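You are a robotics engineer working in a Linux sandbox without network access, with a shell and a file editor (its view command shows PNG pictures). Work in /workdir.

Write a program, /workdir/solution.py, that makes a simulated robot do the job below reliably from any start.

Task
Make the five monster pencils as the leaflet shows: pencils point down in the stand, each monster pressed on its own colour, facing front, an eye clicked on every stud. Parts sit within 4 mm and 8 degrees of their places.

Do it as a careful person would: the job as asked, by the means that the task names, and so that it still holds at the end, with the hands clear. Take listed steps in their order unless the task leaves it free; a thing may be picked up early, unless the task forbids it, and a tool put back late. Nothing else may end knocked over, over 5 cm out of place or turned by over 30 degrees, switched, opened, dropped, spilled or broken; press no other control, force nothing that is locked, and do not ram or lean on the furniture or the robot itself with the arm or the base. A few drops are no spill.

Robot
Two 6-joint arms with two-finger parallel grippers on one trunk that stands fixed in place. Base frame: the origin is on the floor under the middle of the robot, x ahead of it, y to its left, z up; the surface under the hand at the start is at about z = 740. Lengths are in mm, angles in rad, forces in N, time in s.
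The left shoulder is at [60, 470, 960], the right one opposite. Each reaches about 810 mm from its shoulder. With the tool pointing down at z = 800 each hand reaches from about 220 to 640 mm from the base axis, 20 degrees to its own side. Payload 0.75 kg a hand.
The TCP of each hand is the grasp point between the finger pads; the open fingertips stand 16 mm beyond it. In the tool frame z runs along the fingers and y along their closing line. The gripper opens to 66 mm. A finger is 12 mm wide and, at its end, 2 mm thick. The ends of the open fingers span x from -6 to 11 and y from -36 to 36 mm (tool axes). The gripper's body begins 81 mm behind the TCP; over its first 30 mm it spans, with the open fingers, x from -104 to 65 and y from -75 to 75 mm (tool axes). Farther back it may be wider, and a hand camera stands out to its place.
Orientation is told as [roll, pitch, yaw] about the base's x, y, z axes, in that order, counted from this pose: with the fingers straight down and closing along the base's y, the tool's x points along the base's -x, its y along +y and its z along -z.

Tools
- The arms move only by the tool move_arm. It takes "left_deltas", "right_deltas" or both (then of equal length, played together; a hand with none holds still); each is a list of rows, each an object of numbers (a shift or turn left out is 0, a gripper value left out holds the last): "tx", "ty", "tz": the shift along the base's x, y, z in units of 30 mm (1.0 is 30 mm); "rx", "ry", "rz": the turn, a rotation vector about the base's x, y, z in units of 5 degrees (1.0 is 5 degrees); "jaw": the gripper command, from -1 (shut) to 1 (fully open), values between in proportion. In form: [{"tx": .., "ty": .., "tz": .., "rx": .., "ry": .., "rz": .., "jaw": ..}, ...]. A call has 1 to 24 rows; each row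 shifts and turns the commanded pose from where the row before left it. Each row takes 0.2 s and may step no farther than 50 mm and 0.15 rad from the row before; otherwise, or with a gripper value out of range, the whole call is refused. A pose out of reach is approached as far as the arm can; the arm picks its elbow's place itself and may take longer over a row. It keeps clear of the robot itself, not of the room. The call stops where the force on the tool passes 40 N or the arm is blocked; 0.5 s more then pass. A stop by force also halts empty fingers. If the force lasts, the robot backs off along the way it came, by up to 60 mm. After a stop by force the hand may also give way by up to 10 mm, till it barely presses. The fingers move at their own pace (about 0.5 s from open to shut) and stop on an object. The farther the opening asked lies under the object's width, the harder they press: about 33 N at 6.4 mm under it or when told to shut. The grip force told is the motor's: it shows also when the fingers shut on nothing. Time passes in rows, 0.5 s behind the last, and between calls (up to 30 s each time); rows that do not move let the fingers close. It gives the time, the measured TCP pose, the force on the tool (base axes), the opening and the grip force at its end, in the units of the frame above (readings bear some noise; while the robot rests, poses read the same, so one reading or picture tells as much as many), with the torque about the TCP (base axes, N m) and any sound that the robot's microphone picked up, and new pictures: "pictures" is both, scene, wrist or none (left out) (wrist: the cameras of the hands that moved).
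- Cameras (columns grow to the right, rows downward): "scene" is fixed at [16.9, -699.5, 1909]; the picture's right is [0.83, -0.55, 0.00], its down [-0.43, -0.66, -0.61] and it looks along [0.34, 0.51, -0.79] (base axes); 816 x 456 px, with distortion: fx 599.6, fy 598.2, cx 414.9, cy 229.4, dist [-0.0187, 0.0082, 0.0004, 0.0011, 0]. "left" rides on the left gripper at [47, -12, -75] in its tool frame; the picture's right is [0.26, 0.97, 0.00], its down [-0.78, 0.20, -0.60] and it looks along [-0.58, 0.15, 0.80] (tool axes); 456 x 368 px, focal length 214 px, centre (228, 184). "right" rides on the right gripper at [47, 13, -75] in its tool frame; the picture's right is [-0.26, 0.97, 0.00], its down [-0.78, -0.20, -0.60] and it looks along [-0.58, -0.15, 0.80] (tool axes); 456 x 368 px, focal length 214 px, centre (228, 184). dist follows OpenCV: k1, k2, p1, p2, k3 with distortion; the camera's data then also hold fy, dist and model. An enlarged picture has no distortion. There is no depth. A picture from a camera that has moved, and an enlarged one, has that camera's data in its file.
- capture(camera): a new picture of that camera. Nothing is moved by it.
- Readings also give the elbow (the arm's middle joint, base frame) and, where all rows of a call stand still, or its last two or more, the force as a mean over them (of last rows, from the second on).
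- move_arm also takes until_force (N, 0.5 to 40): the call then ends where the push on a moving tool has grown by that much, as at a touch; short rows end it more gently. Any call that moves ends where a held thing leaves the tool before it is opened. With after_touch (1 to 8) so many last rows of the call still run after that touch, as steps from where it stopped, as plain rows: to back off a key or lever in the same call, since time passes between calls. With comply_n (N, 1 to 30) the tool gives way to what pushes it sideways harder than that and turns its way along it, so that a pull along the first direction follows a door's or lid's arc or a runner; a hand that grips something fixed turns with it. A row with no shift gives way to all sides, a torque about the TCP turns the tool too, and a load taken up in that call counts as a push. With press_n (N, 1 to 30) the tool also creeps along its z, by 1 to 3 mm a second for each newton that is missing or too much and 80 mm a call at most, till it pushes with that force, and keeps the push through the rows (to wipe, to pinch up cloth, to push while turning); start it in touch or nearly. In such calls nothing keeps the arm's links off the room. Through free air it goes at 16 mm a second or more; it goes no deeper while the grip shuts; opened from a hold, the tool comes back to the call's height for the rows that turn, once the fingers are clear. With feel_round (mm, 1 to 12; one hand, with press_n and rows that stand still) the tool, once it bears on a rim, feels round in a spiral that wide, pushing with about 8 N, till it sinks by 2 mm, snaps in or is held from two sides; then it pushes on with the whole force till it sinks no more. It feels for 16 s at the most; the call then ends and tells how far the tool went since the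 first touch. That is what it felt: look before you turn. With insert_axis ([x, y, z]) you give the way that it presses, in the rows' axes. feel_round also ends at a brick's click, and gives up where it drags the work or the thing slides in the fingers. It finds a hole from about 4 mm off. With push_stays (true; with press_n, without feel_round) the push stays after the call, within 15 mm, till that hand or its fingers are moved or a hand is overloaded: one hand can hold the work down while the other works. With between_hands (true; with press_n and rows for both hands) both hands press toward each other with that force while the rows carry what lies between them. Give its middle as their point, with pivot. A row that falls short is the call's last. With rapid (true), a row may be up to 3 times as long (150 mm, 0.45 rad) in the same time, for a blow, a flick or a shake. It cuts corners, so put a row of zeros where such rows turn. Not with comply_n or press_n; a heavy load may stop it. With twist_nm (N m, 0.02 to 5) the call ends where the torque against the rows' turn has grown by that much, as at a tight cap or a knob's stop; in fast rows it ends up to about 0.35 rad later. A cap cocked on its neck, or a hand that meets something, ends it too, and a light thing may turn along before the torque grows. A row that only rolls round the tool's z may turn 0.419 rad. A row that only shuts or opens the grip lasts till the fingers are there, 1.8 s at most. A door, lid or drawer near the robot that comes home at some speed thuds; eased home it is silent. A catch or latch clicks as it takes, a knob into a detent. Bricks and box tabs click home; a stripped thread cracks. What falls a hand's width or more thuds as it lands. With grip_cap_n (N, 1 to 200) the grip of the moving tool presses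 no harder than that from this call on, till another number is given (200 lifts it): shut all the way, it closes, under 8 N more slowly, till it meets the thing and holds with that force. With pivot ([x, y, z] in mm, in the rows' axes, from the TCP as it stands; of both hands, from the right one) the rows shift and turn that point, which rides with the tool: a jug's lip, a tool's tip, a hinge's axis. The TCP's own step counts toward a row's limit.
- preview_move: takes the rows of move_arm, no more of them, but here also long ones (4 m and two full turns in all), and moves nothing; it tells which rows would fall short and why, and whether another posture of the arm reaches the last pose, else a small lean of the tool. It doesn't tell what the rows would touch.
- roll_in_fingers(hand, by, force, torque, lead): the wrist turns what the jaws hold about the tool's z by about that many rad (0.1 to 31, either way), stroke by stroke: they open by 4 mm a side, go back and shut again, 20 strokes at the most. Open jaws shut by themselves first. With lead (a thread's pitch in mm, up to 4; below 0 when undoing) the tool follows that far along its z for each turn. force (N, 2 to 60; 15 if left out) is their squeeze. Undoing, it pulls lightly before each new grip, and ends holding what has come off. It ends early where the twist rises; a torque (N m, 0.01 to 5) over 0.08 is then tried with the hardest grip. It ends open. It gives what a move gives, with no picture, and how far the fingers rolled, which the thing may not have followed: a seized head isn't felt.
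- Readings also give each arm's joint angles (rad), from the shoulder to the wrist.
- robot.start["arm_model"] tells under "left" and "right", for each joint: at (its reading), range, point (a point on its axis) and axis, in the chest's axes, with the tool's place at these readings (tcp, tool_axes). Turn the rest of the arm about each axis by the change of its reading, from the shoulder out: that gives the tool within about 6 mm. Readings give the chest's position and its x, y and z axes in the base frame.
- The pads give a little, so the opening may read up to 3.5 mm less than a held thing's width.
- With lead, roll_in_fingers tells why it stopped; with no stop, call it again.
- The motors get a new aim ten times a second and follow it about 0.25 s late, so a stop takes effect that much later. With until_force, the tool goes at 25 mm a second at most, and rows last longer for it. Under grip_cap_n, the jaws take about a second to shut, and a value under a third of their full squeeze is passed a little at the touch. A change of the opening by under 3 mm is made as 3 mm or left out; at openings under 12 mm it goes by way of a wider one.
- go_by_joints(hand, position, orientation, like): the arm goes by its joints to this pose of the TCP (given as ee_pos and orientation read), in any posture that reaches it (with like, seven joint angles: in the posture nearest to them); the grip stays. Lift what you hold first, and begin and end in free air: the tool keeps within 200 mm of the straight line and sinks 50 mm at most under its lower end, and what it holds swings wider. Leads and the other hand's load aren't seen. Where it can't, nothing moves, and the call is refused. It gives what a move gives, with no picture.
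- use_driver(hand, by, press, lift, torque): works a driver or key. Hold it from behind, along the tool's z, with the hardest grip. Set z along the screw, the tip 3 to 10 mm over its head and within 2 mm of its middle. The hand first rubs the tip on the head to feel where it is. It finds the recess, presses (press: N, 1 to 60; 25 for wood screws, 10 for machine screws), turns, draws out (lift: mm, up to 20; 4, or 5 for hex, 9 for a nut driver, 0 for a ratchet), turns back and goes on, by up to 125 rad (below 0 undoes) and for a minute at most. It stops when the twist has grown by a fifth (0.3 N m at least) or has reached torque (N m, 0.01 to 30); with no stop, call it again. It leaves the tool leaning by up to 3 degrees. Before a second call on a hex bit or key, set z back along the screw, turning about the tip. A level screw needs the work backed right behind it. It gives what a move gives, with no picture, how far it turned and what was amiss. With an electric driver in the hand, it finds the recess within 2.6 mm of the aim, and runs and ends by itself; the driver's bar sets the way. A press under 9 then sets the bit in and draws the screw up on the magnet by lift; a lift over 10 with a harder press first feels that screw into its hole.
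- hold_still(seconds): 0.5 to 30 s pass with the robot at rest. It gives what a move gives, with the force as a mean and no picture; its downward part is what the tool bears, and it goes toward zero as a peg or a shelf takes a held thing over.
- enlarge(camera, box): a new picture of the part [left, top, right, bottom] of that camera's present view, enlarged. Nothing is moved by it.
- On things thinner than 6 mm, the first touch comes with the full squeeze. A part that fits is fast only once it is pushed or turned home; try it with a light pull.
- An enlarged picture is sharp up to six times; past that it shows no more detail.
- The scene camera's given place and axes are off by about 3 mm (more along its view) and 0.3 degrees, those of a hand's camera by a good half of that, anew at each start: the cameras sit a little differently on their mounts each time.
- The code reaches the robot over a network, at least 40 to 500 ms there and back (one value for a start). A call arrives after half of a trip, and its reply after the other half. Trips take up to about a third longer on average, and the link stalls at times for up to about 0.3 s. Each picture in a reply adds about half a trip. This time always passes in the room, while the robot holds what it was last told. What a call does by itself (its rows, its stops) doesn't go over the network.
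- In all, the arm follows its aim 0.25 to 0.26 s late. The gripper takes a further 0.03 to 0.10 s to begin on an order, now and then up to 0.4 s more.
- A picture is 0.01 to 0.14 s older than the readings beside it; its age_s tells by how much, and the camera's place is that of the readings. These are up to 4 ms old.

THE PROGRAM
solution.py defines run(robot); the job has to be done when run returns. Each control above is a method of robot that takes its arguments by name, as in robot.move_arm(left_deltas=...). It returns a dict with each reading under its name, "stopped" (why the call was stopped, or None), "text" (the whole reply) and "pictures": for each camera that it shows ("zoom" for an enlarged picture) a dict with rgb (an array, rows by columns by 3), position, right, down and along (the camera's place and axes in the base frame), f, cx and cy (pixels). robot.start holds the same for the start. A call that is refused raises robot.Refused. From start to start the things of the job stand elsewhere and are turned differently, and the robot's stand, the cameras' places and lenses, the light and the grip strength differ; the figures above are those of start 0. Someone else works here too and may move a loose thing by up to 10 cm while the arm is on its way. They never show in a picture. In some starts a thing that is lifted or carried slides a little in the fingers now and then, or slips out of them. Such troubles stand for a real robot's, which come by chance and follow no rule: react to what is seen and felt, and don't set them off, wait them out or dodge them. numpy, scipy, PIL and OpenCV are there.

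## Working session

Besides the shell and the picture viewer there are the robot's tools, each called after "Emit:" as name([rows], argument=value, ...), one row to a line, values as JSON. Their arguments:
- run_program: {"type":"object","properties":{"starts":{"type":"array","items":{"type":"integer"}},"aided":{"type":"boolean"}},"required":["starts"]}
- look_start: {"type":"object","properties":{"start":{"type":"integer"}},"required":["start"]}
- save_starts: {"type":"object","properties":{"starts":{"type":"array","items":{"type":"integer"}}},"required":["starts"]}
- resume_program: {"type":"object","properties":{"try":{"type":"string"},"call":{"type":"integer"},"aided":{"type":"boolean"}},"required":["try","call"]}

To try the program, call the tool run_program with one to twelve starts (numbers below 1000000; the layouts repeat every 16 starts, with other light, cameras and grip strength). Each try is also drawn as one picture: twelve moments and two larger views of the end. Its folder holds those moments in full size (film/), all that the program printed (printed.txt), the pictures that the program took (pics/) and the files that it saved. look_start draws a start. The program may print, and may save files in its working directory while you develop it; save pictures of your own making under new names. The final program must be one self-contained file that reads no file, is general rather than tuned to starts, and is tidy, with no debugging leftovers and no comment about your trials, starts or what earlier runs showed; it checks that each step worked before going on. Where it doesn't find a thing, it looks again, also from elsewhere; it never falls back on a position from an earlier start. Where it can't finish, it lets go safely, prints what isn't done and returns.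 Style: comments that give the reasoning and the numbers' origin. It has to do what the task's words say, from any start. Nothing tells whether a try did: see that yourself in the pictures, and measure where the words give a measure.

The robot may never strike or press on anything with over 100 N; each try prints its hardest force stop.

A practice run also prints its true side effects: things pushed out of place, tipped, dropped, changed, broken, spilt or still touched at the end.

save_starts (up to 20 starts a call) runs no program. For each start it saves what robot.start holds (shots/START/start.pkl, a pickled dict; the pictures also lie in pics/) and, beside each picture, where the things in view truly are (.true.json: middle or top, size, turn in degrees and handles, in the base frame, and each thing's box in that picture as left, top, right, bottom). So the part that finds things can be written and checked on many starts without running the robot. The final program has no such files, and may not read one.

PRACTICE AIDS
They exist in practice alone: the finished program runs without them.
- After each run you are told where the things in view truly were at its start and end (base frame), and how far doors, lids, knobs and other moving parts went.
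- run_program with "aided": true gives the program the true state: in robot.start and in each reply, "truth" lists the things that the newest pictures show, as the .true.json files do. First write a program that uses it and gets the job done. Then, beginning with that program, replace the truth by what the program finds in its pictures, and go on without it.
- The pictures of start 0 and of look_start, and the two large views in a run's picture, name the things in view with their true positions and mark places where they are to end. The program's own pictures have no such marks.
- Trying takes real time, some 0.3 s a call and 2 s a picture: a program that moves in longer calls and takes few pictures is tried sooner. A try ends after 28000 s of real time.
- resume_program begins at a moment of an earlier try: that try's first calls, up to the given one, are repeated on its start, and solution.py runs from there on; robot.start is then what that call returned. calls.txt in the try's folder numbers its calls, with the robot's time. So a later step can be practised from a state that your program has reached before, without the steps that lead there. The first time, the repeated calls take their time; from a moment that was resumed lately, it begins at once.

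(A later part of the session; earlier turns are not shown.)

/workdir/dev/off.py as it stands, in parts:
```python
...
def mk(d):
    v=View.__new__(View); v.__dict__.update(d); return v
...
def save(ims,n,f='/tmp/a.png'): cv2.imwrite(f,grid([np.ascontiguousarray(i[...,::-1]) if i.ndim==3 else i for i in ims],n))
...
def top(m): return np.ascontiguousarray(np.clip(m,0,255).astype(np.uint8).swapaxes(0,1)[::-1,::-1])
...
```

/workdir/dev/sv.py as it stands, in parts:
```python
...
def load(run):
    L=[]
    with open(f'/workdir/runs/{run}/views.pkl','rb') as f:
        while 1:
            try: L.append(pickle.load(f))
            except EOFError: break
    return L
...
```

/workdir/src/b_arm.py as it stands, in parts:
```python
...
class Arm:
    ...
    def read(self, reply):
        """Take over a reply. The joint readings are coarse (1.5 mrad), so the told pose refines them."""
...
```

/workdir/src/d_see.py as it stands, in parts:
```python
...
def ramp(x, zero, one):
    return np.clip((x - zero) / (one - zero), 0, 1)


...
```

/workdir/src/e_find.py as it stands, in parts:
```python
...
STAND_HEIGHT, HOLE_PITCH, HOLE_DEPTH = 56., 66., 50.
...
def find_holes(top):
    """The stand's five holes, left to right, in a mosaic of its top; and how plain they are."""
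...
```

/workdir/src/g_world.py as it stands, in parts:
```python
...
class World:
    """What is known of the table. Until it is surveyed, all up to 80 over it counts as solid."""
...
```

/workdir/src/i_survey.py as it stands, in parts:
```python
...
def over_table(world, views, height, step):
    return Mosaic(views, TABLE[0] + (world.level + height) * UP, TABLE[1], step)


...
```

```bash
cd /workdir; cat src/f_close.py src/g_world.py src/h_plan.py src/i_survey.py
```

```text
# ---------------------------------------------------------------- finding things in close-ups

# A monster's own axes: x from its face to its back, z up, the origin 27 over its socket's mouth.
# An eye's are alike, with the origin in the middle of the ball.
SOCKET, FLANGE, STUD_APART = -27., 22., 11.5
EYE_RADIUS = 9.5
TWO_EYED = 'purple', 'orange', 'red'
DARK_MOUTHED = 'green', 'orange'


def studs_of(colour):
    """Middles of the flanges' tops, in the monster's axes."""
    return np.array([[0, y, FLANGE] for y in ((STUD_APART, -STUD_APART) if colour in TWO_EYED else (0,))])


def pale(patch):
    """White plastic or yarn: hardly coloured, and not much darker than the brightest round it."""
    bright = np.percentile(patch.grey, 97)
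    return ramp(patch.blur(patch.saturation, 0.2), 0.42, 0.22) * ramp(patch.grey, 0.2 * bright, 0.4 * bright)


def sight_ball(view, guess, reach):
    """An eye's ball: white, ribbed where mat and wall are smooth, and with a round edge."""
    patch = Patch(view, guess, reach + 14)
    shade = np.log(patch.grey + 20)
    filled = cv2.morphologyEx(shade, cv2.MORPH_CLOSE, np.ones((5, 5)))      # without the ribs' grooves
    ribs = patch.blur(filled - patch.blur(shade, 0.1), 0.3)
    ribs = np.clip(ribs / (np.percentile(ribs, 92) + 1e-3), 0, 1)
    white = ramp(filled - np.percentile(filled, 97), -0.7, -0.2) * ramp(patch.blur(patch.saturation, 0.3), 0.4, 0.2)
    disc = (norm(patch.offsets(13), axis=2) < EYE_RADIUS + 0.3).astype(np.uint8)
    ribbed = patch.contrast(ribs, disc, 2.2) + patch.mean(ribs, disc) - patch.ring(ribs, 11, 14)
    return patch.peak((patch.rim(filled, EYE_RADIUS) + ribbed / 2) * patch.mean(white, disc) ** 2, reach)


def sight_pupil(view, guess, reach):
    """A pupil: a black bead, 6 across, with no black round it."""
    patch = Patch(view, guess, reach + 6)
    bright = np.percentile(patch.grey, 90)
    disc = (norm(patch.offsets(5), axis=2) < 3).astype(np.uint8)
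    return patch.peak(patch.contrast(ramp(patch.grey, 0.42 * bright, 0.25 * bright) * patch.open, disc, 1.5), reach)


def sight_studs(view, colour, guess, axes, reach, studs=None):
    """The middle between a monster's studs, by their white against its yarn, for a known turn."""
    patch = Patch(view, guess, reach + 24)
    bodies = [cylinder(radius, low, high, axes) + axes @ stud
              for stud in (studs_of(colour) * [1, 1, 0] if studs is None else studs)
              for radius, low, high in ((6, -2.3, 0), (2.2, 0, 5))]
    yarn = patch.tint(colour)
    return patch.peak(patch.contrast(pale(patch) * (1 - yarn) - yarn, patch.outline(23, *bodies), 2) / 2, reach)


def sight_top(view, colour, guess, reach):
    """A standing pencil's blunt end: the lead, 2 across, in bare wood, with the painted shaft under it."""
    patch = Patch(view, guess, reach + 12)
    squash = abs(patch.sight[2])
    end = patch.outline(12, cylinder(3.8, 0, 0))
    shaft = patch.mean(patch.tint(colour), patch.outline(12, cylinder(2.8, -14, 0)) > end)
    wood = ramp(patch.ring(patch.saturation, 1.5, 2.8, squash), 0.62, 0.5)
    return patch.peak(np.sqrt(np.maximum(patch.dark_spot(1.1, squash), 0)) * wood * shaft, reach)


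def face_turn(view, colour, place, axes, turns):
    """Of these turns about its own z, the one that puts a monster's mouth where it shows; its plainness."""
    patch = Patch(view, place, 34)
    yarn = np.median(patch.value[(patch.tint(colour) > 0.5) | (norm(patch.at, axis=2) < 3)])
    if colour in DARK_MOUTHED:
        thread = ramp(patch.value, 0.55 * yarn, 0.3 * yarn) * ramp(patch.saturation, 0.75, 0.5)
    else:
        thread = ramp(patch.saturation, 0.42, 0.22) * ramp(patch.value, 0.6 * yarn, 0.9 * yarn)
    thread, body = patch.blur(thread, 0.5), patch.blur(patch.hued(colour), 1)
    depth, bulge = (16.5, 0.004) if colour in TWO_EYED else (18.5, 0.02)
    y, z = np.meshgrid(np.arange(-13.5, 14), np.arange(-6.5, 7))
    mouth = (np.abs(y) < 8.5) & (np.abs(z) < 3)
    found = [(0., 0.)]
    for angle, height in itertools.product(turns, np.arange(-15, -5.)):
        turned = axes @ turn(2, angle)
        if turned[:, 0] @ patch.sight > 0.55:
            sight = place + np.stack([bulge * y * y - depth, y, z + height], -1) @ turned.T - view.place
            on_patch = view.place + sight * ((place - view.place) @ patch.sight / (sight @ patch.sight))[..., None]
            at = ((on_patch - place) @ patch.directions.T / patch.step + len(thread) // 2).astype(np.float32)
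            seen, around = (cv2.remap(image, at, None, cv2.INTER_LINEAR) for image in (thread, body))
            found.append(((seen[mouth].mean() - 2 * seen[~mouth].mean()) * around[~mouth].mean(), angle))
    scores, angles = np.array(found).T
    weight = np.maximum(scores - 0.8 * scores.max(), 0) * (np.abs(angles - angles[scores.argmax()]) < 0.3) + 1e-12
    return weight @ angles / weight.sum(), scores.max()


# ---------------------------------------------------------------- the things on the table

# Each kind as a rounded box in its own axes: half sizes and radius. A pencil's z runs from its
# point to its end.
BODIES = {'pencil': ((0, 0, 83.5), 4.), 'monster': ((4, 10, 9), 13.), 'eye': ((0, 0, 0), 9.5)}


class Part:
    """A pencil, monster or eye, with its origin and axes as last known."""

    def __init__(self, kind, colour, place, axes):
        self.kind, self.colour, self.place, self.axes = kind, colour, place, axes
        self.placed = False

    def __str__(self):
        return '%s %s' % (self.colour, self.kind)

    def solid(self):
        return solid(self.place, *BODIES[self.kind], self.axes)

    def balls(self):
        """Balls that fill it, in its own axes."""
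        half, radius = BODIES[self.kind]
        centres = np.transpose(combinations(*(np.linspace(-h, h, int(np.ceil(h / radius)) + 1) for h in half)))
        return np.c_[centres, np.full(len(centres), radius)]


def lying(way):
    """Axes of a lying pencil; its x, which is ahead once it stands, points down."""
    return np.stack([-UP, np.cross(way, -UP), way], 1)


class World:
    """What is known of the table. Until it is surveyed, all up to 80 over it counts as solid."""

    def __init__(self):
        self.level, self.holes = MAT, None
        self.pencils, self.monsters, self.eyes, self.fixtures = {}, {}, [], []

    def parts(self):
        return [*self.pencils.values(), *self.monsters.values(), *self.eyes]

    def hole(self, colour):
        return self.holes[list(COLOURS).index(colour)]

    def front(self):
        """The stand's axes: x from its front to its back."""
        return turn(2, heading(self.holes[0] - self.holes[-1]) - np.pi / 2)

    def solids(self, without=()):
        """The mat, the robot's own plate (up to x 215 and z 833), the stand, and then all else."""
        mat = solid([600, 0, self.level - 500], (600, 1500, 500))
        plate = solid([-285, 0, 333], (500, 1500, 500), 4)
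        if self.holes is None:
            return [mat, plate, solid([600, 0, MAT], (400, 1500, 80))]
        stand = solid(self.holes.mean(0) - STAND_HEIGHT / 2 * UP, (35, 170, STAND_HEIGHT / 2), 0, self.front())
        return [mat, plate, stand] + self.fixtures + [part.solid() for part in self.parts() if part not in without]


# ---------------------------------------------------------------- choosing poses

LIFT = 50.      # a monster's peg is 28 deep in it


def near(solids, point, within):
    return [s for s in solids if distance(point, [s]) < within]


def vantage(arm, target, rises, wish, hidden_by, keep_off):
    """Joint angles for a look at the target, and their cost; None where there are none.

    The line of sight rises by one of `rises` (degrees); `wish` puts a cost on its direction. It
    lies in the plane between the open fingers, 10 to 50 degrees off the tool's axis, which may
    be spun round it. It has to pass `hidden_by`, and the arm has to keep off `keep_off`.
    """
    azimuth, rise, far, off, spin = combinations(np.arange(-180, 180, 10.), rises, (135, 170, 220, 290, 380),
                                                 (10, 30, 50), np.arange(-120, 121, 30.))
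    frame = turn(2, np.radians(azimuth)) @ turn(1, -np.radians(rise))
    sight, R = frame[:, :, 0], frame @ turn(0, np.radians(spin)) @ tool(0, 90 - off)
    camera = target - far[:, None] * sight
    q = arm.joints(camera - R @ arm.mount[0], R)
    cost = (arm.strain(q) + 0.12 * np.nan_to_num(np.abs(q - arm.q).sum(1)) + (far - 135) / 90
            + 0.1 * (np.abs(spin) / 90 + np.abs(off - 30) / 20) + wish(sight))
    order = np.argsort(cost)[:np.isfinite(cost).sum()]
    line = target + np.linspace(0.06, 1, 30)[:, None, None] * (camera[order] - target)
    order = order[distance(line, near(hidden_by, target, 380)).min(0) > 5]
    for first in range(0, len(order), 80):
        some = order[first:first + 80]
        some = some[arm.clearance(q[some], keep_off) > 16]
        if len(some):
            return q[some[0]], cost[some[0]]
    return None, np.inf


def grips_for(kind):
    """The ways to hold a kind of part, a cost for each, and the opening to come at it with.

    The pads' middle is at x 2.5, and the fingers end at z 16.
    """
    if kind == 'pencil':        # 10 behind its middle, which is between the rack's rails
        tilt, depth = combinations((70, 80, 90, 60), (8, 13))
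        R, cost = tool(0, tilt), np.abs(tilt - 70) / 40 + (depth - 8) / 5
        at = np.c_[np.full(len(R), 2.5), 0 * depth, depth] - 10 * R[:, 2]
        return Grip(at, np.swapaxes(R, 1, 2)), cost, 26.
    if kind == 'monster':       # across its width or its depth, as square as may be
        face, askew, tilt = combinations((0, 90, -90, 180), np.arange(-24, 25, 6.), np.arange(28, 53, 6.))
        R, cost = tool(face + askew, tilt), (askew / 24) ** 2 + 0.2 * (face % 180 > 0) + ((tilt - 40) / 30) ** 2
        return Grip(np.tile([2.5, 0, 6], (len(R), 1)), np.swapaxes(R, 1, 2)), cost, OPEN
    # An eye: the pupil, 3 in radius, may hardly stand out of the ball toward a pad, and no corner
    # of a fingertip may come lower than its foot. Past a roll of 105 the camera can't see under it.
    azimuth, tilt, roll = combinations(np.arange(-180, 180, 10.), np.arange(12, 53, 8.), np.arange(-105, 106, 15.))
    R = tool(azimuth, tilt, roll)
    pupil = np.abs(R[:, :, 1] @ PUPIL)
    cost = 0.3 * (roll / 90) ** 2 + ramp(pupil, 5, 7.2) ** 2
    fit = (pupil < 7.2) & (np.abs(R[:, 2]) @ [7.5, 14.5, 3.5] < EYE_HEIGHT)
    return Grip(np.tile([2.5, 0, 12.5], (fit.sum(), 1)), np.swapaxes(R[fit], 1, 2)), cost[fit], 26.


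def effort(arm, grips, place, axes, solids, gap, rise=LIFT):
    """For each grip, the cost of holding a part at a pose and `rise` over it; infinite if it can't be.

    A nearly straight elbow and a turned forearm both make fine moves and pushes go astray.
    Fingertips may come close to the mat; from other things the hand should keep 8.
    """
    p, R = grips.pose(place, axes)
    q, above = arm.joints(p, R), arm.joints(p + rise * UP, R)
    awkward = ramp(q[..., 2], 1.3, 0.5) ** 2 + 0.3 * (np.abs(q[..., 3]) + np.abs(q - above).sum(-1))
    cost = arm.strain(q) + arm.strain(above) + np.nan_to_num(awkward)
    reached = np.isfinite(cost)
    room, over_mat = (arm.clearance(q[reached], some, gap) for some in (near(solids[1:], place, 250), solids[:1]))
    cost[reached] += np.where((room > 0.5) & (over_mat > -0.5), 4 * ramp(room, 8, 0) ** 3 + ramp(over_mat, 3, -1) ** 2, np.inf)
    return cost


def resting(world, kind, xy, angle):
    """Origin and axes of a part at rest on the mat: upright, but a pencil lying."""
    height = {'pencil': 3.5, 'monster': -SOCKET, 'eye': EYE_HEIGHT}[kind]
    return np.r_[xy, world.level + height], lying(turn(2, angle)[:, 0]) if kind == 'pencil' else turn(2, angle)


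def free_spots(world, part):
    """Places on the mat, which reaches 195 in front of the stand, with room for a hand round them."""
    x, y = combinations((-95, -120, -145), np.arange(-160, 161, 40))
    spots = world.holes[2] + np.c_[x, y, 0 * x] @ world.front().T - (STAND_HEIGHT - 20) * UP
    room = distance(spots, world.solids([part])[1:])
    return spots[room > min(45, room.max() - 8), :2]


def choose(rig, part, placing):
    """The arm and grip to take a part with; and a pose on the mat, if it has to change grips there.

    `placing(arm, grips)` gives the cost of doing the job with each grip.
    """
    world, (grips, liking, gap) = rig.world, grips_for(part.kind)
    solids = world.solids([part])
    taking = np.array([liking + effort(arm, grips, part.place, part.axes, solids, gap) for arm in rig.arms])
    doing = np.array([placing(arm, grips) for arm in rig.arms])
    plans = [(np.min(taking + doing), taking + doing, None)]
    if plans[0][0] > 4:
        useful = np.isfinite(np.minimum(taking, doing)).any(0)
        for xy, angle in itertools.product(free_spots(world, part), np.radians(np.arange(-180, 180, 30))):
            stop, there = resting(world, part.kind, xy, angle), np.full(taking.shape, np.inf)
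            there[:, useful] = [effort(arm, grips.only(useful), *stop, solids[:3], gap) for arm in rig.arms]
            plans.append((np.min(taking + there) + np.min(liking + there + doing) + 1, taking + there, stop))
    cost, costs, stop = min(plans, key=lambda plan: plan[0])
    if not np.isfinite(cost):
        raise Trouble('no hand can bring the %s to its place' % part)
    side, grip = np.unravel_index(costs.argmin(), costs.shape)
    log('  choose', part, rig.arms[side].name, 'az', np.degrees(heading(grips.axes[grip, 2])), 'tilt', np.degrees(np.arccos(-grips.axes[grip, 2, 2])), 'slant', np.degrees(grips.axes[grip, 1, 2]), 'cost', cost, plans[0][0], stop and (stop[0], np.degrees(heading(stop[1][:, 0])).round()))  #dev
    return rig.arms[side], grips.only(grip), stop


# ---------------------------------------------------------------- the survey

# Poses of the right hand (x, y, z, azimuth, tilt, roll); the left's are their mirror image, 100
# farther left, as the mat is. The first set looks down on the whole table. The second looks out
# from widely different postures, which the calibration needs.
OVERHEAD = [(x, y, 980, azimuth, -18, 0) for x, y, azimuth in (
    (350, -400, 10), (350, -270, 10), (410, -205, -20), (350, -10, -20), (350, -75, 10), (290, -140, 40), (410, -205, 40))]
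OUTWARD = [(370, -170, 930, 20, -10, 0), (330, -300, 1050, 35, 30, 0), (500, -300, 940, 55, 45, 0),
           (500, -80, 1000, 5, 45, 0), (420, 30, 920, -10, 55, 0), (370, -170, 910, 10, 65, 0),
           (450, -150, 1000, 20, 45, 70), (470, -170, 990, 20, 45, -70), (520, 70, 960, 35, 50, 0)]
TABLE = np.array([470., 65., 0.]), (250, 535)       # middle and half sizes of what the arms reach


def sweep(arm, poses):
    """Pictures from the poses, or from higher where things are in the way, as (arm, reading, picture)."""
    arm.rig.other(arm).park()
    shots = []
    for x, y, z, azimuth, tilt, roll in poses:
        places = [x, y * arm.side + 50 * (1 - arm.side), z] + np.outer([0, 30, 60, 90], UP)
        q = arm.joints(places, tool(azimuth * arm.side, tilt, roll * arm.side))
        q = q[arm.clearance(q, arm.obstacles()) > 25]
        if len(q):
            arm.travel(q[0], hold=1, jaw=OPEN)
            picture = arm.picture()
            shots.append((arm, arm.reading, picture))
    return shots


def white_balance(arm, views):
    """The gains that make the mat grey. Under the hand it is the bluer half; wood is the other."""
    mat = Mosaic(views, np.array([440., 100 - 200 * arm.side, MAT]), (120, 200), 8)
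    pixels = mat.rgb[mat.seen & (mat.value < 250)] + 1
    blue = pixels[:, 2] / pixels[:, 0]
    return 1 / np.median((pixels / pixels.mean(1, keepdims=True))[blue > np.median(blue)], 0)


def over_table(world, views, height, step):
    return Mosaic(views, TABLE[0] + (world.level + height) * UP, TABLE[1], step)


def locate_stand(world, views):
    holes, score = find_holes(over_table(world, views, STAND_HEIGHT, 2))
    log('  stand', holes[2], score)  #dev
    if score < 0.2:
        raise Trouble('the stand is not to be seen')
    world.holes = holes


def first_survey(rig):
    """Calibrate, then find the stand, the fixtures and all parts."""
    world, shots, overhead = rig.world, [], []
    for arm in rig.arms:
        overhead += sweep(arm, OVERHEAD)
        shots += sweep(arm, OUTWARD)
    marks, enough = calibrate(rig, overhead + shots)
    for arm in rig.arms:
        arm.balance = white_balance(arm, [arm.view(picture, reading) for a, reading, picture in overhead if a is arm])
    views = [arm.view(picture, reading) for arm, reading, picture in overhead + shots]
    pickle.dump([v.__dict__ for v in views], open('over.pkl', 'wb'))  #dev
    # The calibration leaves all heights off by a few mm alike: by as much as makes the pencils sharpest.
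    rack, rises = over_table(world, views, PENCIL_HEIGHT, 2), np.arange(-8, 8.1, 0.5)
    middle = np.median([find_pencil(rack, colour)[0] for colour in COLOURS], 0)
    world.level += rises[np.argmax([Mosaic(views, middle + (rise + 0.7) * UP, 90, 1).agreement() for rise in rises])]
    locate_stand(world, views)
    world.fixtures.append(find_leaflet(marks))
    rack, pegs = over_table(world, views, PENCIL_HEIGHT, 2), over_table(world, views, PEG_HEIGHT + 5, 3)
    for colour in COLOURS:
        place, way, score = find_pencil(rack, colour)
        world.pencils[colour] = pencil = Part('pencil', colour, place, lying(way))
        world.fixtures += [solid(place + along * way - 11 * UP, (8, 22, 7), 0, pencil.axes) for along in (-42, 48)]
        place, score = find_monster(pegs, colour)
        world.monsters[colour] = Part('monster', colour, place - 5 * UP, np.eye(3))
        world.fixtures.append(solid(place - 35 * UP, (0, 0, 12), 8))
    mat = over_table(world, views, EYE_HEIGHT + PUPIL[2], 1)
    allowed = distance(mat.grid, world.solids()[2:]) > 6
    world.eyes = [Part('eye', 'white', place - PUPIL, np.eye(3)) for place, score in find_pupils(mat, allowed) if score > 0.25]
    log('level', world.level, [(str(p), p.place.round().tolist()) for p in world.parts()])  #dev
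```

```bash
cd /workdir; cat src/j_look.py src/k_job.py src/s_dev.py src/t_4.py src/t_3.py dev/off.py dev/sv.py dev/ed.py
```

```text
# ---------------------------------------------------------------- looking closely

def toward(azimuth, weight=1.):
    """A wish that the line of sight heads this way; 40 degrees off costs `weight`."""
    return lambda sight: weight * (wrap(heading(sight) - azimuth) / 0.7) ** 2


def athwart(*others):
    """A wish that it heads across these lines: 50 degrees or more from each, and 25 at least."""
    def wish(sight):
        apart = np.min([np.abs(np.sin(heading(sight) - heading(other))) for other in others], 0)
        return np.where(apart > 0.42, 3 * ramp(apart, 0.77, 0.42) ** 2, np.inf)
    return wish


def face(rig, target, rises, wish, parts=(), keep_off=()):
    """Bring a free hand's camera to face the target, which lies in these parts. Gives the arm."""
    choices = []
    for arm in rig.arms:
        other = rig.other(arm)
        if not arm.held:
            busy = other.solids(None if other.held else PARKED) + list(keep_off)
            choices.append((arm, *vantage(arm, target, rises, wish, rig.world.solids(parts) + busy, rig.world.solids() + busy)))
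    arm, q, cost = min(choices, key=lambda choice: choice[2])
    log('  face', arm.name, target, cost)  #dev
    if q is None:
        raise Trouble('no hand can get a look at %s' % target.round())
    other = rig.other(arm)
    if not other.held:
        other.park()
    arm.travel(q, hold=2, jaw=OPEN)
    return arm


def inspect_pencil(view, pencil, across):
    """Bring a pencil's line up to date, in the plane that it spans with `across`."""
    sheet = Mosaic([view], pencil.place, (115, 45), 1, (pencil.axes[:, 2], across))
    middle, way, score = find_line(sheet, pencil.colour, np.arange(-24, 25, 2.))
    along = (middle - pencil.place) @ way
    log('   pencil line', pencil.axes.T @ (middle - pencil.place), np.degrees(way @ across), score)  #dev
    if score < 0.12:
        raise Trouble('the %s is not where it was' % pencil)
    pencil.place, pencil.axes = middle - along * way, rotation(np.cross(pencil.axes[:, 2], way)) @ pencil.axes


def inspect_monster(rig, monster):
    """Find an upright monster's pose from two sides: its place by its studs, its turn by its mouth."""
    top = monster.place + FLANGE * UP
    above = face(rig, top, (-70, -62, -54), lambda sight: 3 + 3 * sight[:, 2], [monster]).zoom(top, 45)
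    first = sight_studs(above, monster.colour, top, monster.axes, 18)
    top = first.at_height(top[2])
    front = face(rig, monster.place, (-36, -28, -20), toward(heading(monster.axes[:, 0])), [monster]).zoom(top - 15 * UP, 45)
    second = sight_studs(front, monster.colour, top, monster.axes, 6)
    top, miss = meeting([first, second])
    angle, plain = face_turn(front, monster.colour, top - FLANGE * UP, np.eye(3), np.radians(np.arange(-180, 180, 3)))
    log('   monster', top - FLANGE * UP, np.degrees(angle), 'scores', first.score, second.score, plain, 'miss', miss)  #dev
    if min(first.score, second.score) < 0.25 or miss > 2 or plain < 0.03:
        raise Trouble('the %s is not as it was' % monster)
    monster.place, monster.axes = top - FLANGE * UP, turn(2, angle)


def inspect_eye(rig, eye):
    """Find an upright eye's pose by its ball and its pupil, from above."""
    above = face(rig, eye.place, (-75, -67, -59), lambda sight: 3 + 3 * sight[:, 2], [eye]).zoom(eye.place, 36)
    pupil = sight_pupil(above, eye.place + eye.axes @ PUPIL, 8)
    ball = sight_ball(above, pupil.at_height(eye.place[2] + PUPIL[2]) - PUPIL[2] * UP, 13)
    place = ball.at_height(eye.place[2])
    back = place - pupil.at_height(eye.place[2] + PUPIL[2])
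    log('   eye', place, np.degrees(heading(back)), 'scores', ball.score, pupil.score, norm(back[:2]))  #dev
    if ball.score < 0.18 or pupil.score < 0.25:
        raise Trouble('the eye is not where it was')
    eye.place, eye.axes = place, turn(2, heading(back))


def sight_twice(arm, p, R, guess, sight, reach):
    """Find a point with an arm's own camera: from 60 beside a pose, then from it. The arm stays there.

    The arms' errors, up to 7 mm between them, hardly change over so short a way. So what is
    measured like this at taking and again at placing fits together within a millimetre.
    """
    across = unit(np.cross(UP, guess - p - R @ arm.mount[0]))
    beside = arm.joints(p + np.outer([60, -60, 45, -45], across) + 8 * UP, R)
    cost = arm.strain(beside) + [0, 0, 0.5, 0.5] + 9 * ramp(arm.clearance(beside, arm.obstacles()), 14, 4)
    sightings = []
    for q in beside[cost.argmin()], arm.joints(p, R):
        arm.travel(q, hold=2)
        sightings.append(sight(arm.zoom(guess, reach + 20), guess, reach))
        guess = sightings[-1].at_height(guess[2])
    point, miss = meeting(sightings)
    log('   twice', point, 'dz', point[2] - guess[2], 'miss', miss, 'scores', *[s.score for s in sightings])  #dev
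    if miss > 1 or abs(point[2] - guess[2]) > 7 or min(s.score for s in sightings) < 0.25:
        raise Trouble('the thing at %s is not as expected' % guess.round())
    return point


# ---------------------------------------------------------------- taking and putting down

WIDTHS = {'pencil': (3, 10), 'monster': (24, 52), 'eye': (13, 23)}      # the opening on each, least and most


def check_hold(arm):
    if not WIDTHS[arm.held.kind][0] < arm.gap < WIDTHS[arm.held.kind][1]:
        part, arm.held = arm.held, None
        raise Trouble('the %s is not in the %s hand' % (part, arm.name))


def take(arm, part, grip):
    """Come at a part from above, measure it with this hand's camera, grip it and lift it."""
    p, R = grip.pose(part.place, part.axes)
    arm.rig.other(arm).park()
    if arm.gap < OPEN - 4:
        arm.fingers(OPEN)
    if part.kind == 'pencil':
        arm.travel(arm.joints(p + LIFT * UP, R), hold=2)
        inspect_pencil(arm.rig.kept(arm.view(arm.picture())), part, part.axes[:, 1])  #dev
        #final inspect_pencil(arm.view(arm.picture()), part, part.axes[:, 1])
    elif part.kind == 'monster':
        part.place = sight_twice(arm, p + LIFT * UP, R, part.place + FLANGE * UP,
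                                 lambda view, guess, reach: sight_studs(view, part.colour, guess, part.axes, reach), 12) - FLANGE * UP
    else:
        part.place = sight_twice(arm, p + 36 * UP, R, part.place, sight_ball, 12)
    p, R = grip.pose(part.place, part.axes)
    arm.slide(p + 25 * UP, R, jaw=grips_for(part.kind)[2], hold=1)
    arm.settle(grip.at, part.place + 25 * UP, R, (1.5, 1.5, 5, 0.04, 0.04, 0.04), 2)
    arm.slide(p + 2 * UP, R, step=6, hold=1)
    arm.settle(grip.at, part.place, R, (0.6, 0.6, 1, 0.03, 0.03, 0.03), 5)
    if part.kind != 'pencil': arm.zoom(part.place, 30)  #dev
    was = arm.local(part.place)  #dev
    arm.fingers(0)
    log('   gripped', part, arm.gap, was - grip.at, arm.local(part.place) - grip.at, gap_to_truth(arm.rig, part))  #dev
    arm.held, arm.grip = part, Grip(arm.local(part.place) * [1, 0, 1], arm.pose()[1].T @ part.axes)
    check_hold(arm)
    start, R = part.place, arm.pose()[1]
    if part.kind == 'monster':      # it jams on its peg unless it is drawn off upright
        for _ in range(7):
            if part.place[2] < start[2] + 26:
                arm.nudge(arm.grip.at, start, R, (0.6, 0.6, 1, 0.012, 0.012, 0.05), -7)
                log('    lift', part.place - start, np.degrees(turn_between(R, arm.pose()[1])), arm.force)  #dev
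    arm.slide(start + LIFT * UP - R @ arm.grip.at, R, step=8, hold=1)
    check_hold(arm)
    if part.kind != 'pencil': arm.zoom(part.place, 30); log('   lifted', part.place - start, gap_to_truth(arm.rig, part))  #dev


def let_go(arm, gap, away):
    """Open to this gap and draw the hand away."""
    arm.held = None
    arm.fingers(gap)
    arm.slide(arm.pose()[0] + away, step=8)


def touch_down(arm, point, target, R, free, depth, most, aside=0.5):
    """Lower a point of the tool through a target, to `depth` under it or till it bears with `most` N.

    Down to `free` over the target nothing can touch, so the lag there is friction alone; it goes
    lower only once it is within `aside` of the line. Gives that friction, and whether it snapped.
    """
    friction, waited = -np.inf, 0
    for _ in range(26):
        off = arm.where(point) - target
        wait = free < off[2] < free + 3 and norm(off[:2]) > aside and waited < 4
        waited += wait
        reply = arm.nudge(point, target, R, (aside, aside, 1, 0.025, 0.025, 0.03), 0.1 if wait else 2.5)
        height = arm.where(point)[2] - target[2]
        if height > free or friction == -np.inf:
            friction = max(friction, arm.lag(point))
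        log('    down', arm.where(point) - target, np.degrees(turn_between(R, arm.pose()[1])), 'lag', arm.lag(point), arm.force)  #dev
        if 'snap' in reply['text'] or height < -depth or arm.lag(point) > friction + most:
            break
    return friction, 'snap' in reply['text']


def press(arm, point, target, R, friction):
    """Press on toward a target till a snap is heard, with 22 N at most, and ease off. Gives whether it was."""
    for _ in range(24):
        reply = arm.nudge(point, target, R, (1.2, 1.2, 1, 0.015, 0.015, 0.015), 5)
        log('    press', arm.where(point) - target, np.degrees(turn_between(R, arm.pose()[1])), 'lag', arm.lag(point), arm.force)  #dev
        if 'snap' in reply['text'] or arm.lag(point) > friction + 22 or arm.force[2] > 28:
            break
    return 'snap' in reply['text']


def put_down(arm, place, axes):
    """Set the held part down on the mat and let go of it."""
    p, R = arm.grip.pose(place, axes)
    arm.rig.other(arm).park()
    arm.travel(arm.joints(p + LIFT * UP, R), hold=1)
    check_hold(arm)
    arm.slide(p + 11 * UP, R, step=8, hold=1)
    touch_down(arm, arm.grip.at, np.r_[arm.held.place[:2], place[2]], R, 4, 8, 2.5, 1.5)
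    let_go(arm, min(arm.gap + 14, OPEN), (LIFT + 10) * UP)


def fetch(rig, part, placing):
    """Get a part into a hand that can place it, by way of the mat if need be. Gives the arm."""
    for _ in range(3):
        if part.kind != 'pencil':
            (inspect_eye if part.kind == 'eye' else inspect_monster)(rig, part)
        arm, grip, stop = choose(rig, part, placing)
        take(arm, part, grip)
        if stop is None:
            return arm
        put_down(arm, *stop)
    raise Trouble('no hand can bring the %s to its place' % part)


# ---------------------------------------------------------------- the three steps

def stand_pencil(rig, colour):
    world, pencil = rig.world, rig.world.pencils[colour]
    home = world.hole(colour) + (PENCIL_LENGTH / 2 - HOLE_DEPTH) * UP
    turns = np.radians(np.arange(-40, 21, 10))

    def costs(arm, grips):
        return np.array([effort(arm, grips, home, turn(2, a), world.solids([pencil]), 30, 72) + abs(a) for a in turns])

    arm = fetch(rig, pencil, lambda arm, grips: costs(arm, grips).min(0))
    axes = turn(2, turns[costs(arm, arm.grip.only(None)).argmin()])
    arm.travel(arm.joints(*arm.grip.pose(home + 72 * UP, axes)), hold=1)
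    check_hold(arm)
    # The pads fix the pencil to the plane between them; where it lies in that plane is seen from the side.
    below = arm.solids(arm.joints(*arm.grip.pose(home, axes)))
    observer = face(rig, world.hole(colour) + 45 * UP, (-35, -25), athwart(arm.pose()[1][:, 2]), [pencil], below)
    view = rig.kept(observer.view(observer.picture()))
    inspect_pencil(view, pencil, pencil.axes[:, 0])
    arm.hold(pencil)
    top = Mosaic([view], world.hole(colour), 22, 0.5)
    hole, score = top.best(top.blur(top.dark_spot(6), 0.7) * (norm(top.at, axis=2) < 10))
    log('   hole', hole - world.hole(colour), score)  #dev
    point = arm.grip.at - PENCIL_LENGTH / 2 * arm.grip.axes[:, 2]
    R = axes @ arm.grip.axes.T
    arm.slide(hole + 8 * UP - R @ point, R, step=6, hold=1)
    arm.settle(point, hole + 6 * UP, R, (0.8, 0.8, 3, 0.02, 0.02, 0.1), 5)
    arm.slide(hole - 40 * UP - R @ point, R, step=5, hold=1)
    log('   down', arm.where(point) - hole, arm.force)  #dev
    let_go(arm, 30, -45 * arm.pose()[1][:, 2])
    pencil.place, pencil.axes, pencil.placed = hole + (PENCIL_LENGTH / 2 - HOLE_DEPTH) * UP, np.eye(3), True


def press_monster(rig, colour):
    world, monster, pencil = rig.world, rig.world.monsters[colour], rig.world.pencils[colour]
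    top = world.hole(colour) + (PENCIL_LENGTH - HOLE_DEPTH) * UP
    turns = np.radians(np.arange(-50, 51, 10))
    solids = world.solids([monster, pencil])

    def costs(arm, grips):
        each = np.array([effort(arm, grips, top, world.front() @ turn(2, a), solids, OPEN, 66) for a in turns])
        return each + (turns ** 2 + 0.5 * (turns != 0))[:, None] + 0.3 * np.minimum(each[turns == 0], 5)

    arm = fetch(rig, monster, lambda arm, grips: costs(arm, grips).min(0))
    angle = turns[costs(arm, arm.grip.only(None)).argmin()]
    p, R = arm.grip.pose(top + (30 - SOCKET) * UP, world.front() @ turn(2, angle))
    log('   yaw', np.degrees(angle))  #dev
    socket = arm.grip.at + SOCKET * arm.grip.axes[:, 2]
    for attempt in range(3):
        top = sight_twice(arm, p, R, top, lambda view, guess, reach: sight_top(view, colour, guess, reach), 12)
        check_hold(arm)
        arm.zoom(monster.place, 30); log('   hover', top - world.hole(colour), gap_to_truth(rig, monster), true(rig, 'pencil', pencil.place))  #dev
        arm.slide(top + 12 * UP - R @ socket, R, step=6, hold=1)
        friction, _ = touch_down(arm, socket, top, R, 3, 6, 5)
        if arm.where(socket)[2] < top[2] - 5:
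            break
        log('   BLOCKED')  #dev
        arm.relax()
        arm.slide(p, R, step=6)
    else:
        raise Trouble('the %s does not go onto its pencil' % monster)
    top = np.r_[(top[:2] + world.hole(colour)[:2]) / 2, top[2]]
    clicked = press(arm, socket, top, R, friction)
    log('   CLICK' if clicked else '   NO CLICK', arm.where(socket) - top)  #dev
    arm.relax()
    log('   relaxed', arm.where(socket) - top, arm.force)  #dev
    let_go(arm, OPEN, 55 * UP)
    monster.placed = True
    arm.zoom(monster.place, 40); log('   left', monster.place, np.degrees(heading(monster.axes[:, 0])), true(rig, 'monster', monster.place))  #dev


def press_eye(rig, eye, colour, index):
    world, monster = rig.world, rig.world.monsters[colour]
    stud = monster.place + monster.axes @ studs_of(colour)[index]
    axes, solids = turn(2, heading(monster.axes[:, 0])), world.solids([eye])
    arm = fetch(rig, eye, lambda arm, grips: effort(arm, grips, stud + EYE_HEIGHT * UP, axes, solids, 18, 30, 1.5))
    p, R = arm.grip.pose(stud + (EYE_HEIGHT + 24) * UP, axes)
    free = [s * [1, 1, 0] - studs_of(colour)[index] * [1, 1, 0] for s in studs_of(colour)[index:]]

    def sight(view, guess, reach):
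        rough = sight_studs(view, colour, guess, axes, reach, free)
        return sight_studs(view, colour, rough.point, axes, 3, [np.zeros(3)])

    for attempt in range(3):
        stud = sight_twice(arm, p, R, stud, sight, 16)
        check_hold(arm)
        ball = sight_ball(arm.zoom(eye.place, 26), eye.place, 6)
        log('   held ball', arm.local(ball.point) - arm.grip.at, ball.score, gap_to_truth(rig, eye), true(rig, 'monster', monster.place), 'stud', stud)  #dev
        socket = arm.local(ball.point) - EYE_HEIGHT * arm.grip.axes[:, 2]
        arm.slide(stud + 15 * UP - R @ socket, R, step=6, hold=1)
        friction, clicked = touch_down(arm, socket, stud, R, 7, 0, 5, 0.4)
        log('   at', gap_to_truth(rig, eye))  #dev
        arm.zoom(stud + 10 * UP, 26)  #dev
        if clicked or arm.where(socket)[2] < stud[2] + 3.5:
            break
        log('   BLOCKED')  #dev
        arm.relax()
        arm.slide(p, R, step=6)
    else:
        raise Trouble('the eye does not go onto its stud')
    if not clicked:
        clicked = press(arm, socket, stud, R, friction)
    log('   CLICK' if clicked else '   NO CLICK', arm.where(socket) - stud)  #dev
    arm.relax()
    log('   relaxed', arm.where(socket) - stud, arm.force, arm.gap)  #dev
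    let_go(arm, arm.gap + 5, 40 * UP)
    eye.placed = True
    monster.place = monster.place + (eye.place - EYE_HEIGHT * UP - monster.place - monster.axes @ studs_of(colour)[index]) * [1, 1, 0]
    arm.zoom(monster.place + 20 * UP, 40); log('   left', gap_to_truth(rig, eye), true(rig, 'monster', monster.place), true(rig, 'eye', eye.place))  #dev


def checkpoint(rig, name):  #dev
    robot, rig.robot = rig.robot, None  #dev
    import io  #dev
    class P(pickle.Pickler):  #dev
        def persistent_id(s, o): return o.__name__ if isinstance(o, type) and o in (Rig, Arm, World, Part, Grip) else None  #dev
    def flat(o):  #dev
        return dict(o.__dict__)  #dev
    parts = rig.world.parts(); W = flat(rig.world)  #dev
    for k in ('pencils', 'monsters', 'eyes'): W.pop(k)  #dev
    A = [{**flat(a), 'rig': None, 'held': parts.index(a.held) if a.held else None, 'grip': a.grip and tuple(a.grip)} for a in rig.arms]  #dev
    pickle.dump((rig.calls, W, [flat(p) for p in parts], A, getattr(rig, 'memo', {})), open('ck_%s.pkl' % name, 'wb')); rig.robot = robot  #dev
    log('CHECKPOINT', name, rig.calls)  #dev
def restore(robot, blob):  #dev
    import base64  #dev
    calls, W, P, A, memo = pickle.loads(base64.b64decode(blob)); w = World(); w.__dict__.update(W); parts = []  #dev
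    for d in P:  #dev
        p = Part.__new__(Part); p.__dict__.update(d); parts.append(p)  #dev
        if p.kind == 'eye': w.eyes.append(p)  #dev
        else: getattr(w, p.kind + 's')[p.colour] = p  #dev
    rig = Rig.__new__(Rig); rig.robot, rig.world, rig.calls, rig.truth, rig.nviews, rig.tag, rig.memo = robot, w, calls, robot.start.get('truth'), 0, '', memo  #dev
    rig.arms = tuple(Arm.__new__(Arm) for a in A)  #dev
    for a, d in zip(rig.arms, A): a.__dict__.update(d); a.rig = rig; a.held = None if d['held'] is None else parts[d['held']]; a.grip = d['grip'] and Grip(*d['grip'])  #dev
    return rig  #dev
def true(rig, kind, p):  #dev
    T = [t for t in rig.truth or [] if t['name'].endswith(kind)]  #dev
    if not T: return None  #dev
    t = min(T, key=lambda t: norm(np.array(t['centre']) - p)); return t['centre'], t['yaw'] + 90, t['tilt']  #dev
def gap_to_truth(rig, part):  #dev
    t = true(rig, part.kind, part.place)  #dev
    return t and norm(part.place - t[0]) < 30 and ('T', part.place - t[0], round(np.degrees(heading(part.axes[:, 0])) - t[1]), t[2])  #dev
def run(robot):
    rig = restore(robot, BLOB); w = rig.world
    for colour in ('red', 'blue', 'orange'):
        rig.tag = colour; log('==', colour)
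        press_monster(rig, colour); checkpoint(rig, colour)
    for colour, k in (('blue', 0), ('red', 0), ('red', 1), ('orange', 0), ('orange', 1)):
        rig.tag = colour + str(k); log('==', rig.tag)
        if k == 0: inspect_monster(rig, w.monsters[colour])
        press_eye(rig, max([e for e in w.eyes if not e.placed], key=lambda e: e.place[0] - 0.2 * abs(e.place[1] + 220)), colour, k); checkpoint(rig, rig.tag)
def run(robot):
    rig = Rig(robot, World()); w = rig.world; first_survey(rig); checkpoint(rig, 'survey')
    k = int(robot.start['left_ee_pos'][0] * 10) % 5
    todo = [list(w.monsters.values())[(k + j) % 5] for j in (0, 1, 2)] + sorted(w.eyes, key=lambda e: -e.place[1])[:3]
    for part in todo:
      try:
        rig.tag = str(part); log('==', part)
        (inspect_eye if part.kind == 'eye' else inspect_monster)(rig, part); log(true(rig, part.kind, part.place))
        spots = free_spots(w, part); stop = resting(w, part.kind, spots[np.abs(spots[:, 1] - 60).argmin()], 0.)
        arm, grip, _ = choose(rig, part, lambda a, g: effort(a, g, *stop, w.solids([part]), grips_for(part.kind)[2]) - 3)
        take(arm, part, grip); arm.zoom(part.place, 40); f = (SOCKET if part.kind == 'monster' else -EYE_HEIGHT) * UP
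        V = show(arm, f, 30); log('SHOW', V[0].n, (part.place + part.axes @ f).tolist(), part.axes.round(4).tolist(), arm.gap)
        arm.zoom(part.place, 40)
        put_down(arm, *stop); arm.zoom(part.place, 50); log('put', part.place, true(rig, part.kind, part.place))
      except Trouble as t:
        log('TROUBLE', t)
        if any(a.held for a in rig.arms): return
"""offline: load a survey run and calibrate"""
import os,sys,pickle; os.environ['LOGF']='/dev/null'; exec(open('/workdir/solution.py').read()); OUT=sys.stdout
sys.path.insert(0,'/workdir/dev'); from u import grid
class FakeRobot:
    def __init__(s,n): s.start=pickle.load(open(f'/workdir/shots/{n%16}/start.pkl','rb'))
def survey_of(run):
    D=pickle.load(open(f'/workdir/runs/{run}/D.pkl','rb')); rig=Rig(FakeRobot(int(run.split('start')[1])),World()); shots=[]
    for name,reading,rgb,mount,lens,truth in D:
        arm=rig.arms[name=='right']; arm.mount=arm.told_mount=mount; arm.lens=lens; arm.reading=reading
        v=arm.view(dict(rgb=rgb,f=lens[0],cx=lens[1][0],cy=lens[1][1])); v.truth=truth; shots.append((arm,reading,v))
    return rig,shots
def mk(d):
    v=View.__new__(View); v.__dict__.update(d); return v
def views_of(r): return [mk(d) for n,d in pickle.load(open(f'/tmp/{r}.pkl','rb'))]
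def loadv(run):
    L=[]
    with open(f'/workdir/runs/{run}/views.pkl','rb') as f:
        while 1:
            try: L.append(mk(pickle.load(f)))
            except EOFError: break
    return L
def patch(v,c,half,n=120):
    z=unit(c-v.place); x=unit(np.cross(z,UP)); y=np.cross(z,x); g=np.linspace(-half,half,n)
    return v.sample(c+g[None,:,None]*x+g[:,None,None]*y)
def save(ims,n,f='/tmp/a.png'): cv2.imwrite(f,grid([np.ascontiguousarray(i[...,::-1]) if i.ndim==3 else i for i in ims],n))
def survey_views(run): return [mk({**d,'arm':n}) for n,d in pickle.load(open(f'/workdir/runs/{run}/survey.pkl','rb'))]
SHIFT={0:(0,0),8:(0,0),10:(0,0),12:(0,0),1:(-50,0),3:(-50,0),2:(-50,50),4:(-100,150),5:(0,50),6:(-50,100),14:(-50,100),7:(-100,0),9:(-100,0),11:(0,100),13:(0,100),15:(-100,100)}
TP=dict(purple=233,red=271,blue=309,green=347,orange=385); TM=dict(green=(530,-242,-81),orange=(530,-317,-93),purple=(615,-205,-90),red=(615,-280,-85),blue=(615,-355,-104))
def surveyed(run):
    S,cal,marks,T=pickle.load(open(f'/workdir/runs/{run}/S.pkl','rb')); n=int(run.split('start')[1]); rig=Rig(FakeRobot(n),World())
    for a,(o,m) in zip(rig.arms,cal): a.offset,a.mount=o,m
    return rig,[(rig.arms[nm=='right'],r,p) for nm,r,p in S],marks,T,np.r_[SHIFT[n%16],0]
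R22=['022_start%d'%n for n in (8,20,23,27,30,31,34,44)]
def top(m): return np.ascontiguousarray(np.clip(m,0,255).astype(np.uint8).swapaxes(0,1)[::-1,::-1])
def prep(r):
    rig,shots,marks,T,d=surveyed(r)
    for arm in rig.arms:
        V=[a.view(p,q) for a,q,p in shots if a is arm][:6]
        m=Mosaic(V,np.array([440.,100-200*arm.side,749]),(120,200),8); px=m.rgb[m.seen&(m.value<250)]; b=px[:,2]/px[:,0]; g=np.median((px/px.mean(1,keepdims=True))[b>np.median(b)],0); arm.balance=1/g
    return [a.view(p,q) for a,q,p in shots],marks,T,d
def old(n):
    V=loadv(f'021_start{n}'); S=survey_views(f'021_start{n}')
    for v in V+S: v.open=np.ones(v.rgb.shape[:2],np.uint8)
    m=Mosaic([S[k] for k in (12,13,14,15)],np.array([440.,-100,749]),(120,200),8); px=m.rgb[m.seen&(m.value<250)&(m.value>70)]; b=px[:,2]/px[:,0]; g=np.median((px/px.mean(1,keepdims=True))[b>np.median(b)],0)
    for v in V: v.rgb=np.minimum(v.rgb/g,255).astype(np.uint8)
    return V
def mark(v,c,half,n,*pts):
    im=patch(v,c,half,n).copy(); z=unit(c-v.place); x=unit(np.cross(z,UP)); y=np.cross(z,x)
    for p,r in pts:
        d=p-v.place; d=d*((c-v.place)@z)/(d@z)+v.place-c; cv2.circle(im,(int(16*((d@x+half)/2/half*(n-1))),int(16*((d@y+half)/2/half*(n-1)))),int(16*r*n/2/half),(0,255,0),1,cv2.LINE_AA,4)
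    return im
import base64
class Rb: start={}
def ck(r,n): return restore(Rb,base64.b64encode(open(f'/workdir/runs/{r}/ck_{n}.pkl','rb').read()))
import sys,pickle; sys.path.insert(0,'/workdir/dev')
from u import *
def load(run):
    L=[]
    with open(f'/workdir/runs/{run}/views.pkl','rb') as f:
        while 1:
            try: L.append(pickle.load(f))
            except EOFError: break
    return L
if __name__=='__main__':
    L=load(sys.argv[1]); n=int(sys.argv[2]); sc=float(sys.argv[3]); idx=eval('np.r_['+sys.argv[4]+']') if len(sys.argv)>4 else [v['n'] for v in L]
    ims=[]
    for v in L:
        if v['n'] in idx:
            im=cv2.resize(np.ascontiguousarray(v['rgb'][::-1,::-1,::-1]),None,fx=sc,fy=sc,interpolation=cv2.INTER_AREA); cv2.putText(im,f"{v['n']} c{v['call']} {v['tag']}",(3,14),0,.45,(0,255,255),1); ims.append(im)
    cv2.imwrite('/tmp/a.png',grid(ims,n))
def sub(f,a,b,cnt=1):
    f='/workdir/src/'+f; s=open(f).read(); assert a in s,(f,a[:60]); open(f,'w').write(s.replace(a,b,cnt))
def between(f,a,b,new):
    f='/workdir/src/'+f; s=open(f).read(); i=s.index(a); j=s.index(b,i) if b else len(s); open(f,'w').write(s[:i]+new+s[j:])
def add(f,t): open('/workdir/src/'+f,'a').write(t)
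```

View /workdir/start0/pics/000_scene.png

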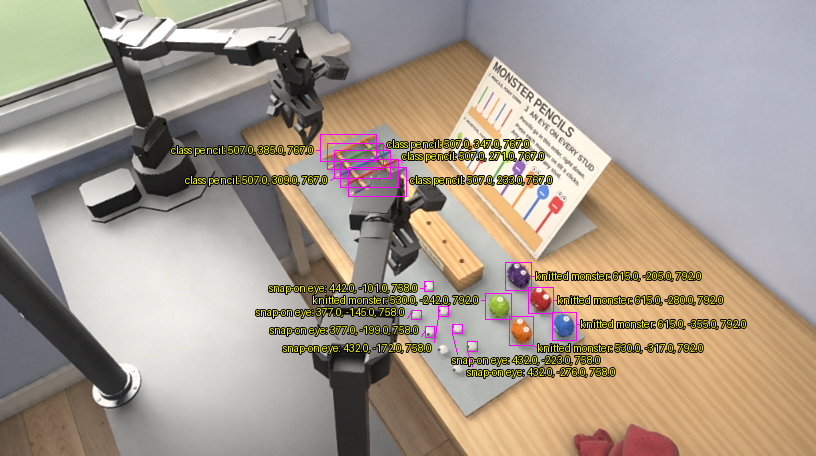

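```bash
cd /workdir; ls runs | tail -40 | tr '\n' ' '; ls runs/*/over.pkl; grep -h heard runs/029_start7/o.txt | head -3; cat > /tmp/t.py <<'E'
exec(open('/workdir/dev/off.py').read())
import glob
ims=[]
for r in ['026_start14']+[f.split('/')[-2] for f in sorted(glob.glob('/workdir/runs/*/over.pkl'))][:1]:
    V=[mk(d) for d in pickle.load(open(f'/workdir/runs/{r}/over.pkl','rb'))]
    w=World(); m=over_table(w,V,STAND_HEIGHT,2); print(r,find_holes(m))
    wood = ramp(m.rgb[..., 0] / (m.rgb[..., 2] + 1), 1.1, 1.25)
    ims+=[top(m.rgb),top(np.dstack([wood*255]*3))]
save(ims,2)
E
python3 /tmp/t.py
```

```text
013_start1 014_start0 015_start0 016_start0 017_start0 018_start0 019_start0 020_start0 020_start4 020_start6 020_start8 021_start1 021_start13 021_start14 021_start4 021_start6 021_start8 022_start20 022_start23 022_start27 022_start30 022_start31 022_start34 022_start44 022_start8 023_start0 023_start4 023_start6 023_start7 024_start0 025_start0 026_start11 026_start14 026_start15 026_start2 026_start5 026_start9 027_start7 028_start7 029_start7 runs/023_start0/over.pkl
runs/023_start4/over.pkl
runs/023_start6/over.pkl
runs/023_start7/over.pkl
runs/026_start11/over.pkl
runs/026_start14/over.pkl
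runs/026_start15/over.pkl
runs/026_start2/over.pkl
runs/026_start5/over.pkl
runs/026_start9/over.pkl
    >> 265 heard: snap
    >> 322 heard: snap
    >> 391 heard: snap
026_start14 (array([[ 254.,  117.,  805.],
       [ 254.,   51.,  805.],
       [ 254.,  -15.,  805.],
       [ 254.,  -81.,  805.],
       [ 254., -147.,  805.]]), np.float32(0.5048321))
023_start0 (array([[ 518.,  155.,  805.],
       [ 518.,   89.,  805.],
       [ 518.,   23.,  805.],
       [ 518.,  -43.,  805.],
       [ 518., -109.,  805.]]), np.float32(0.4526232))
```

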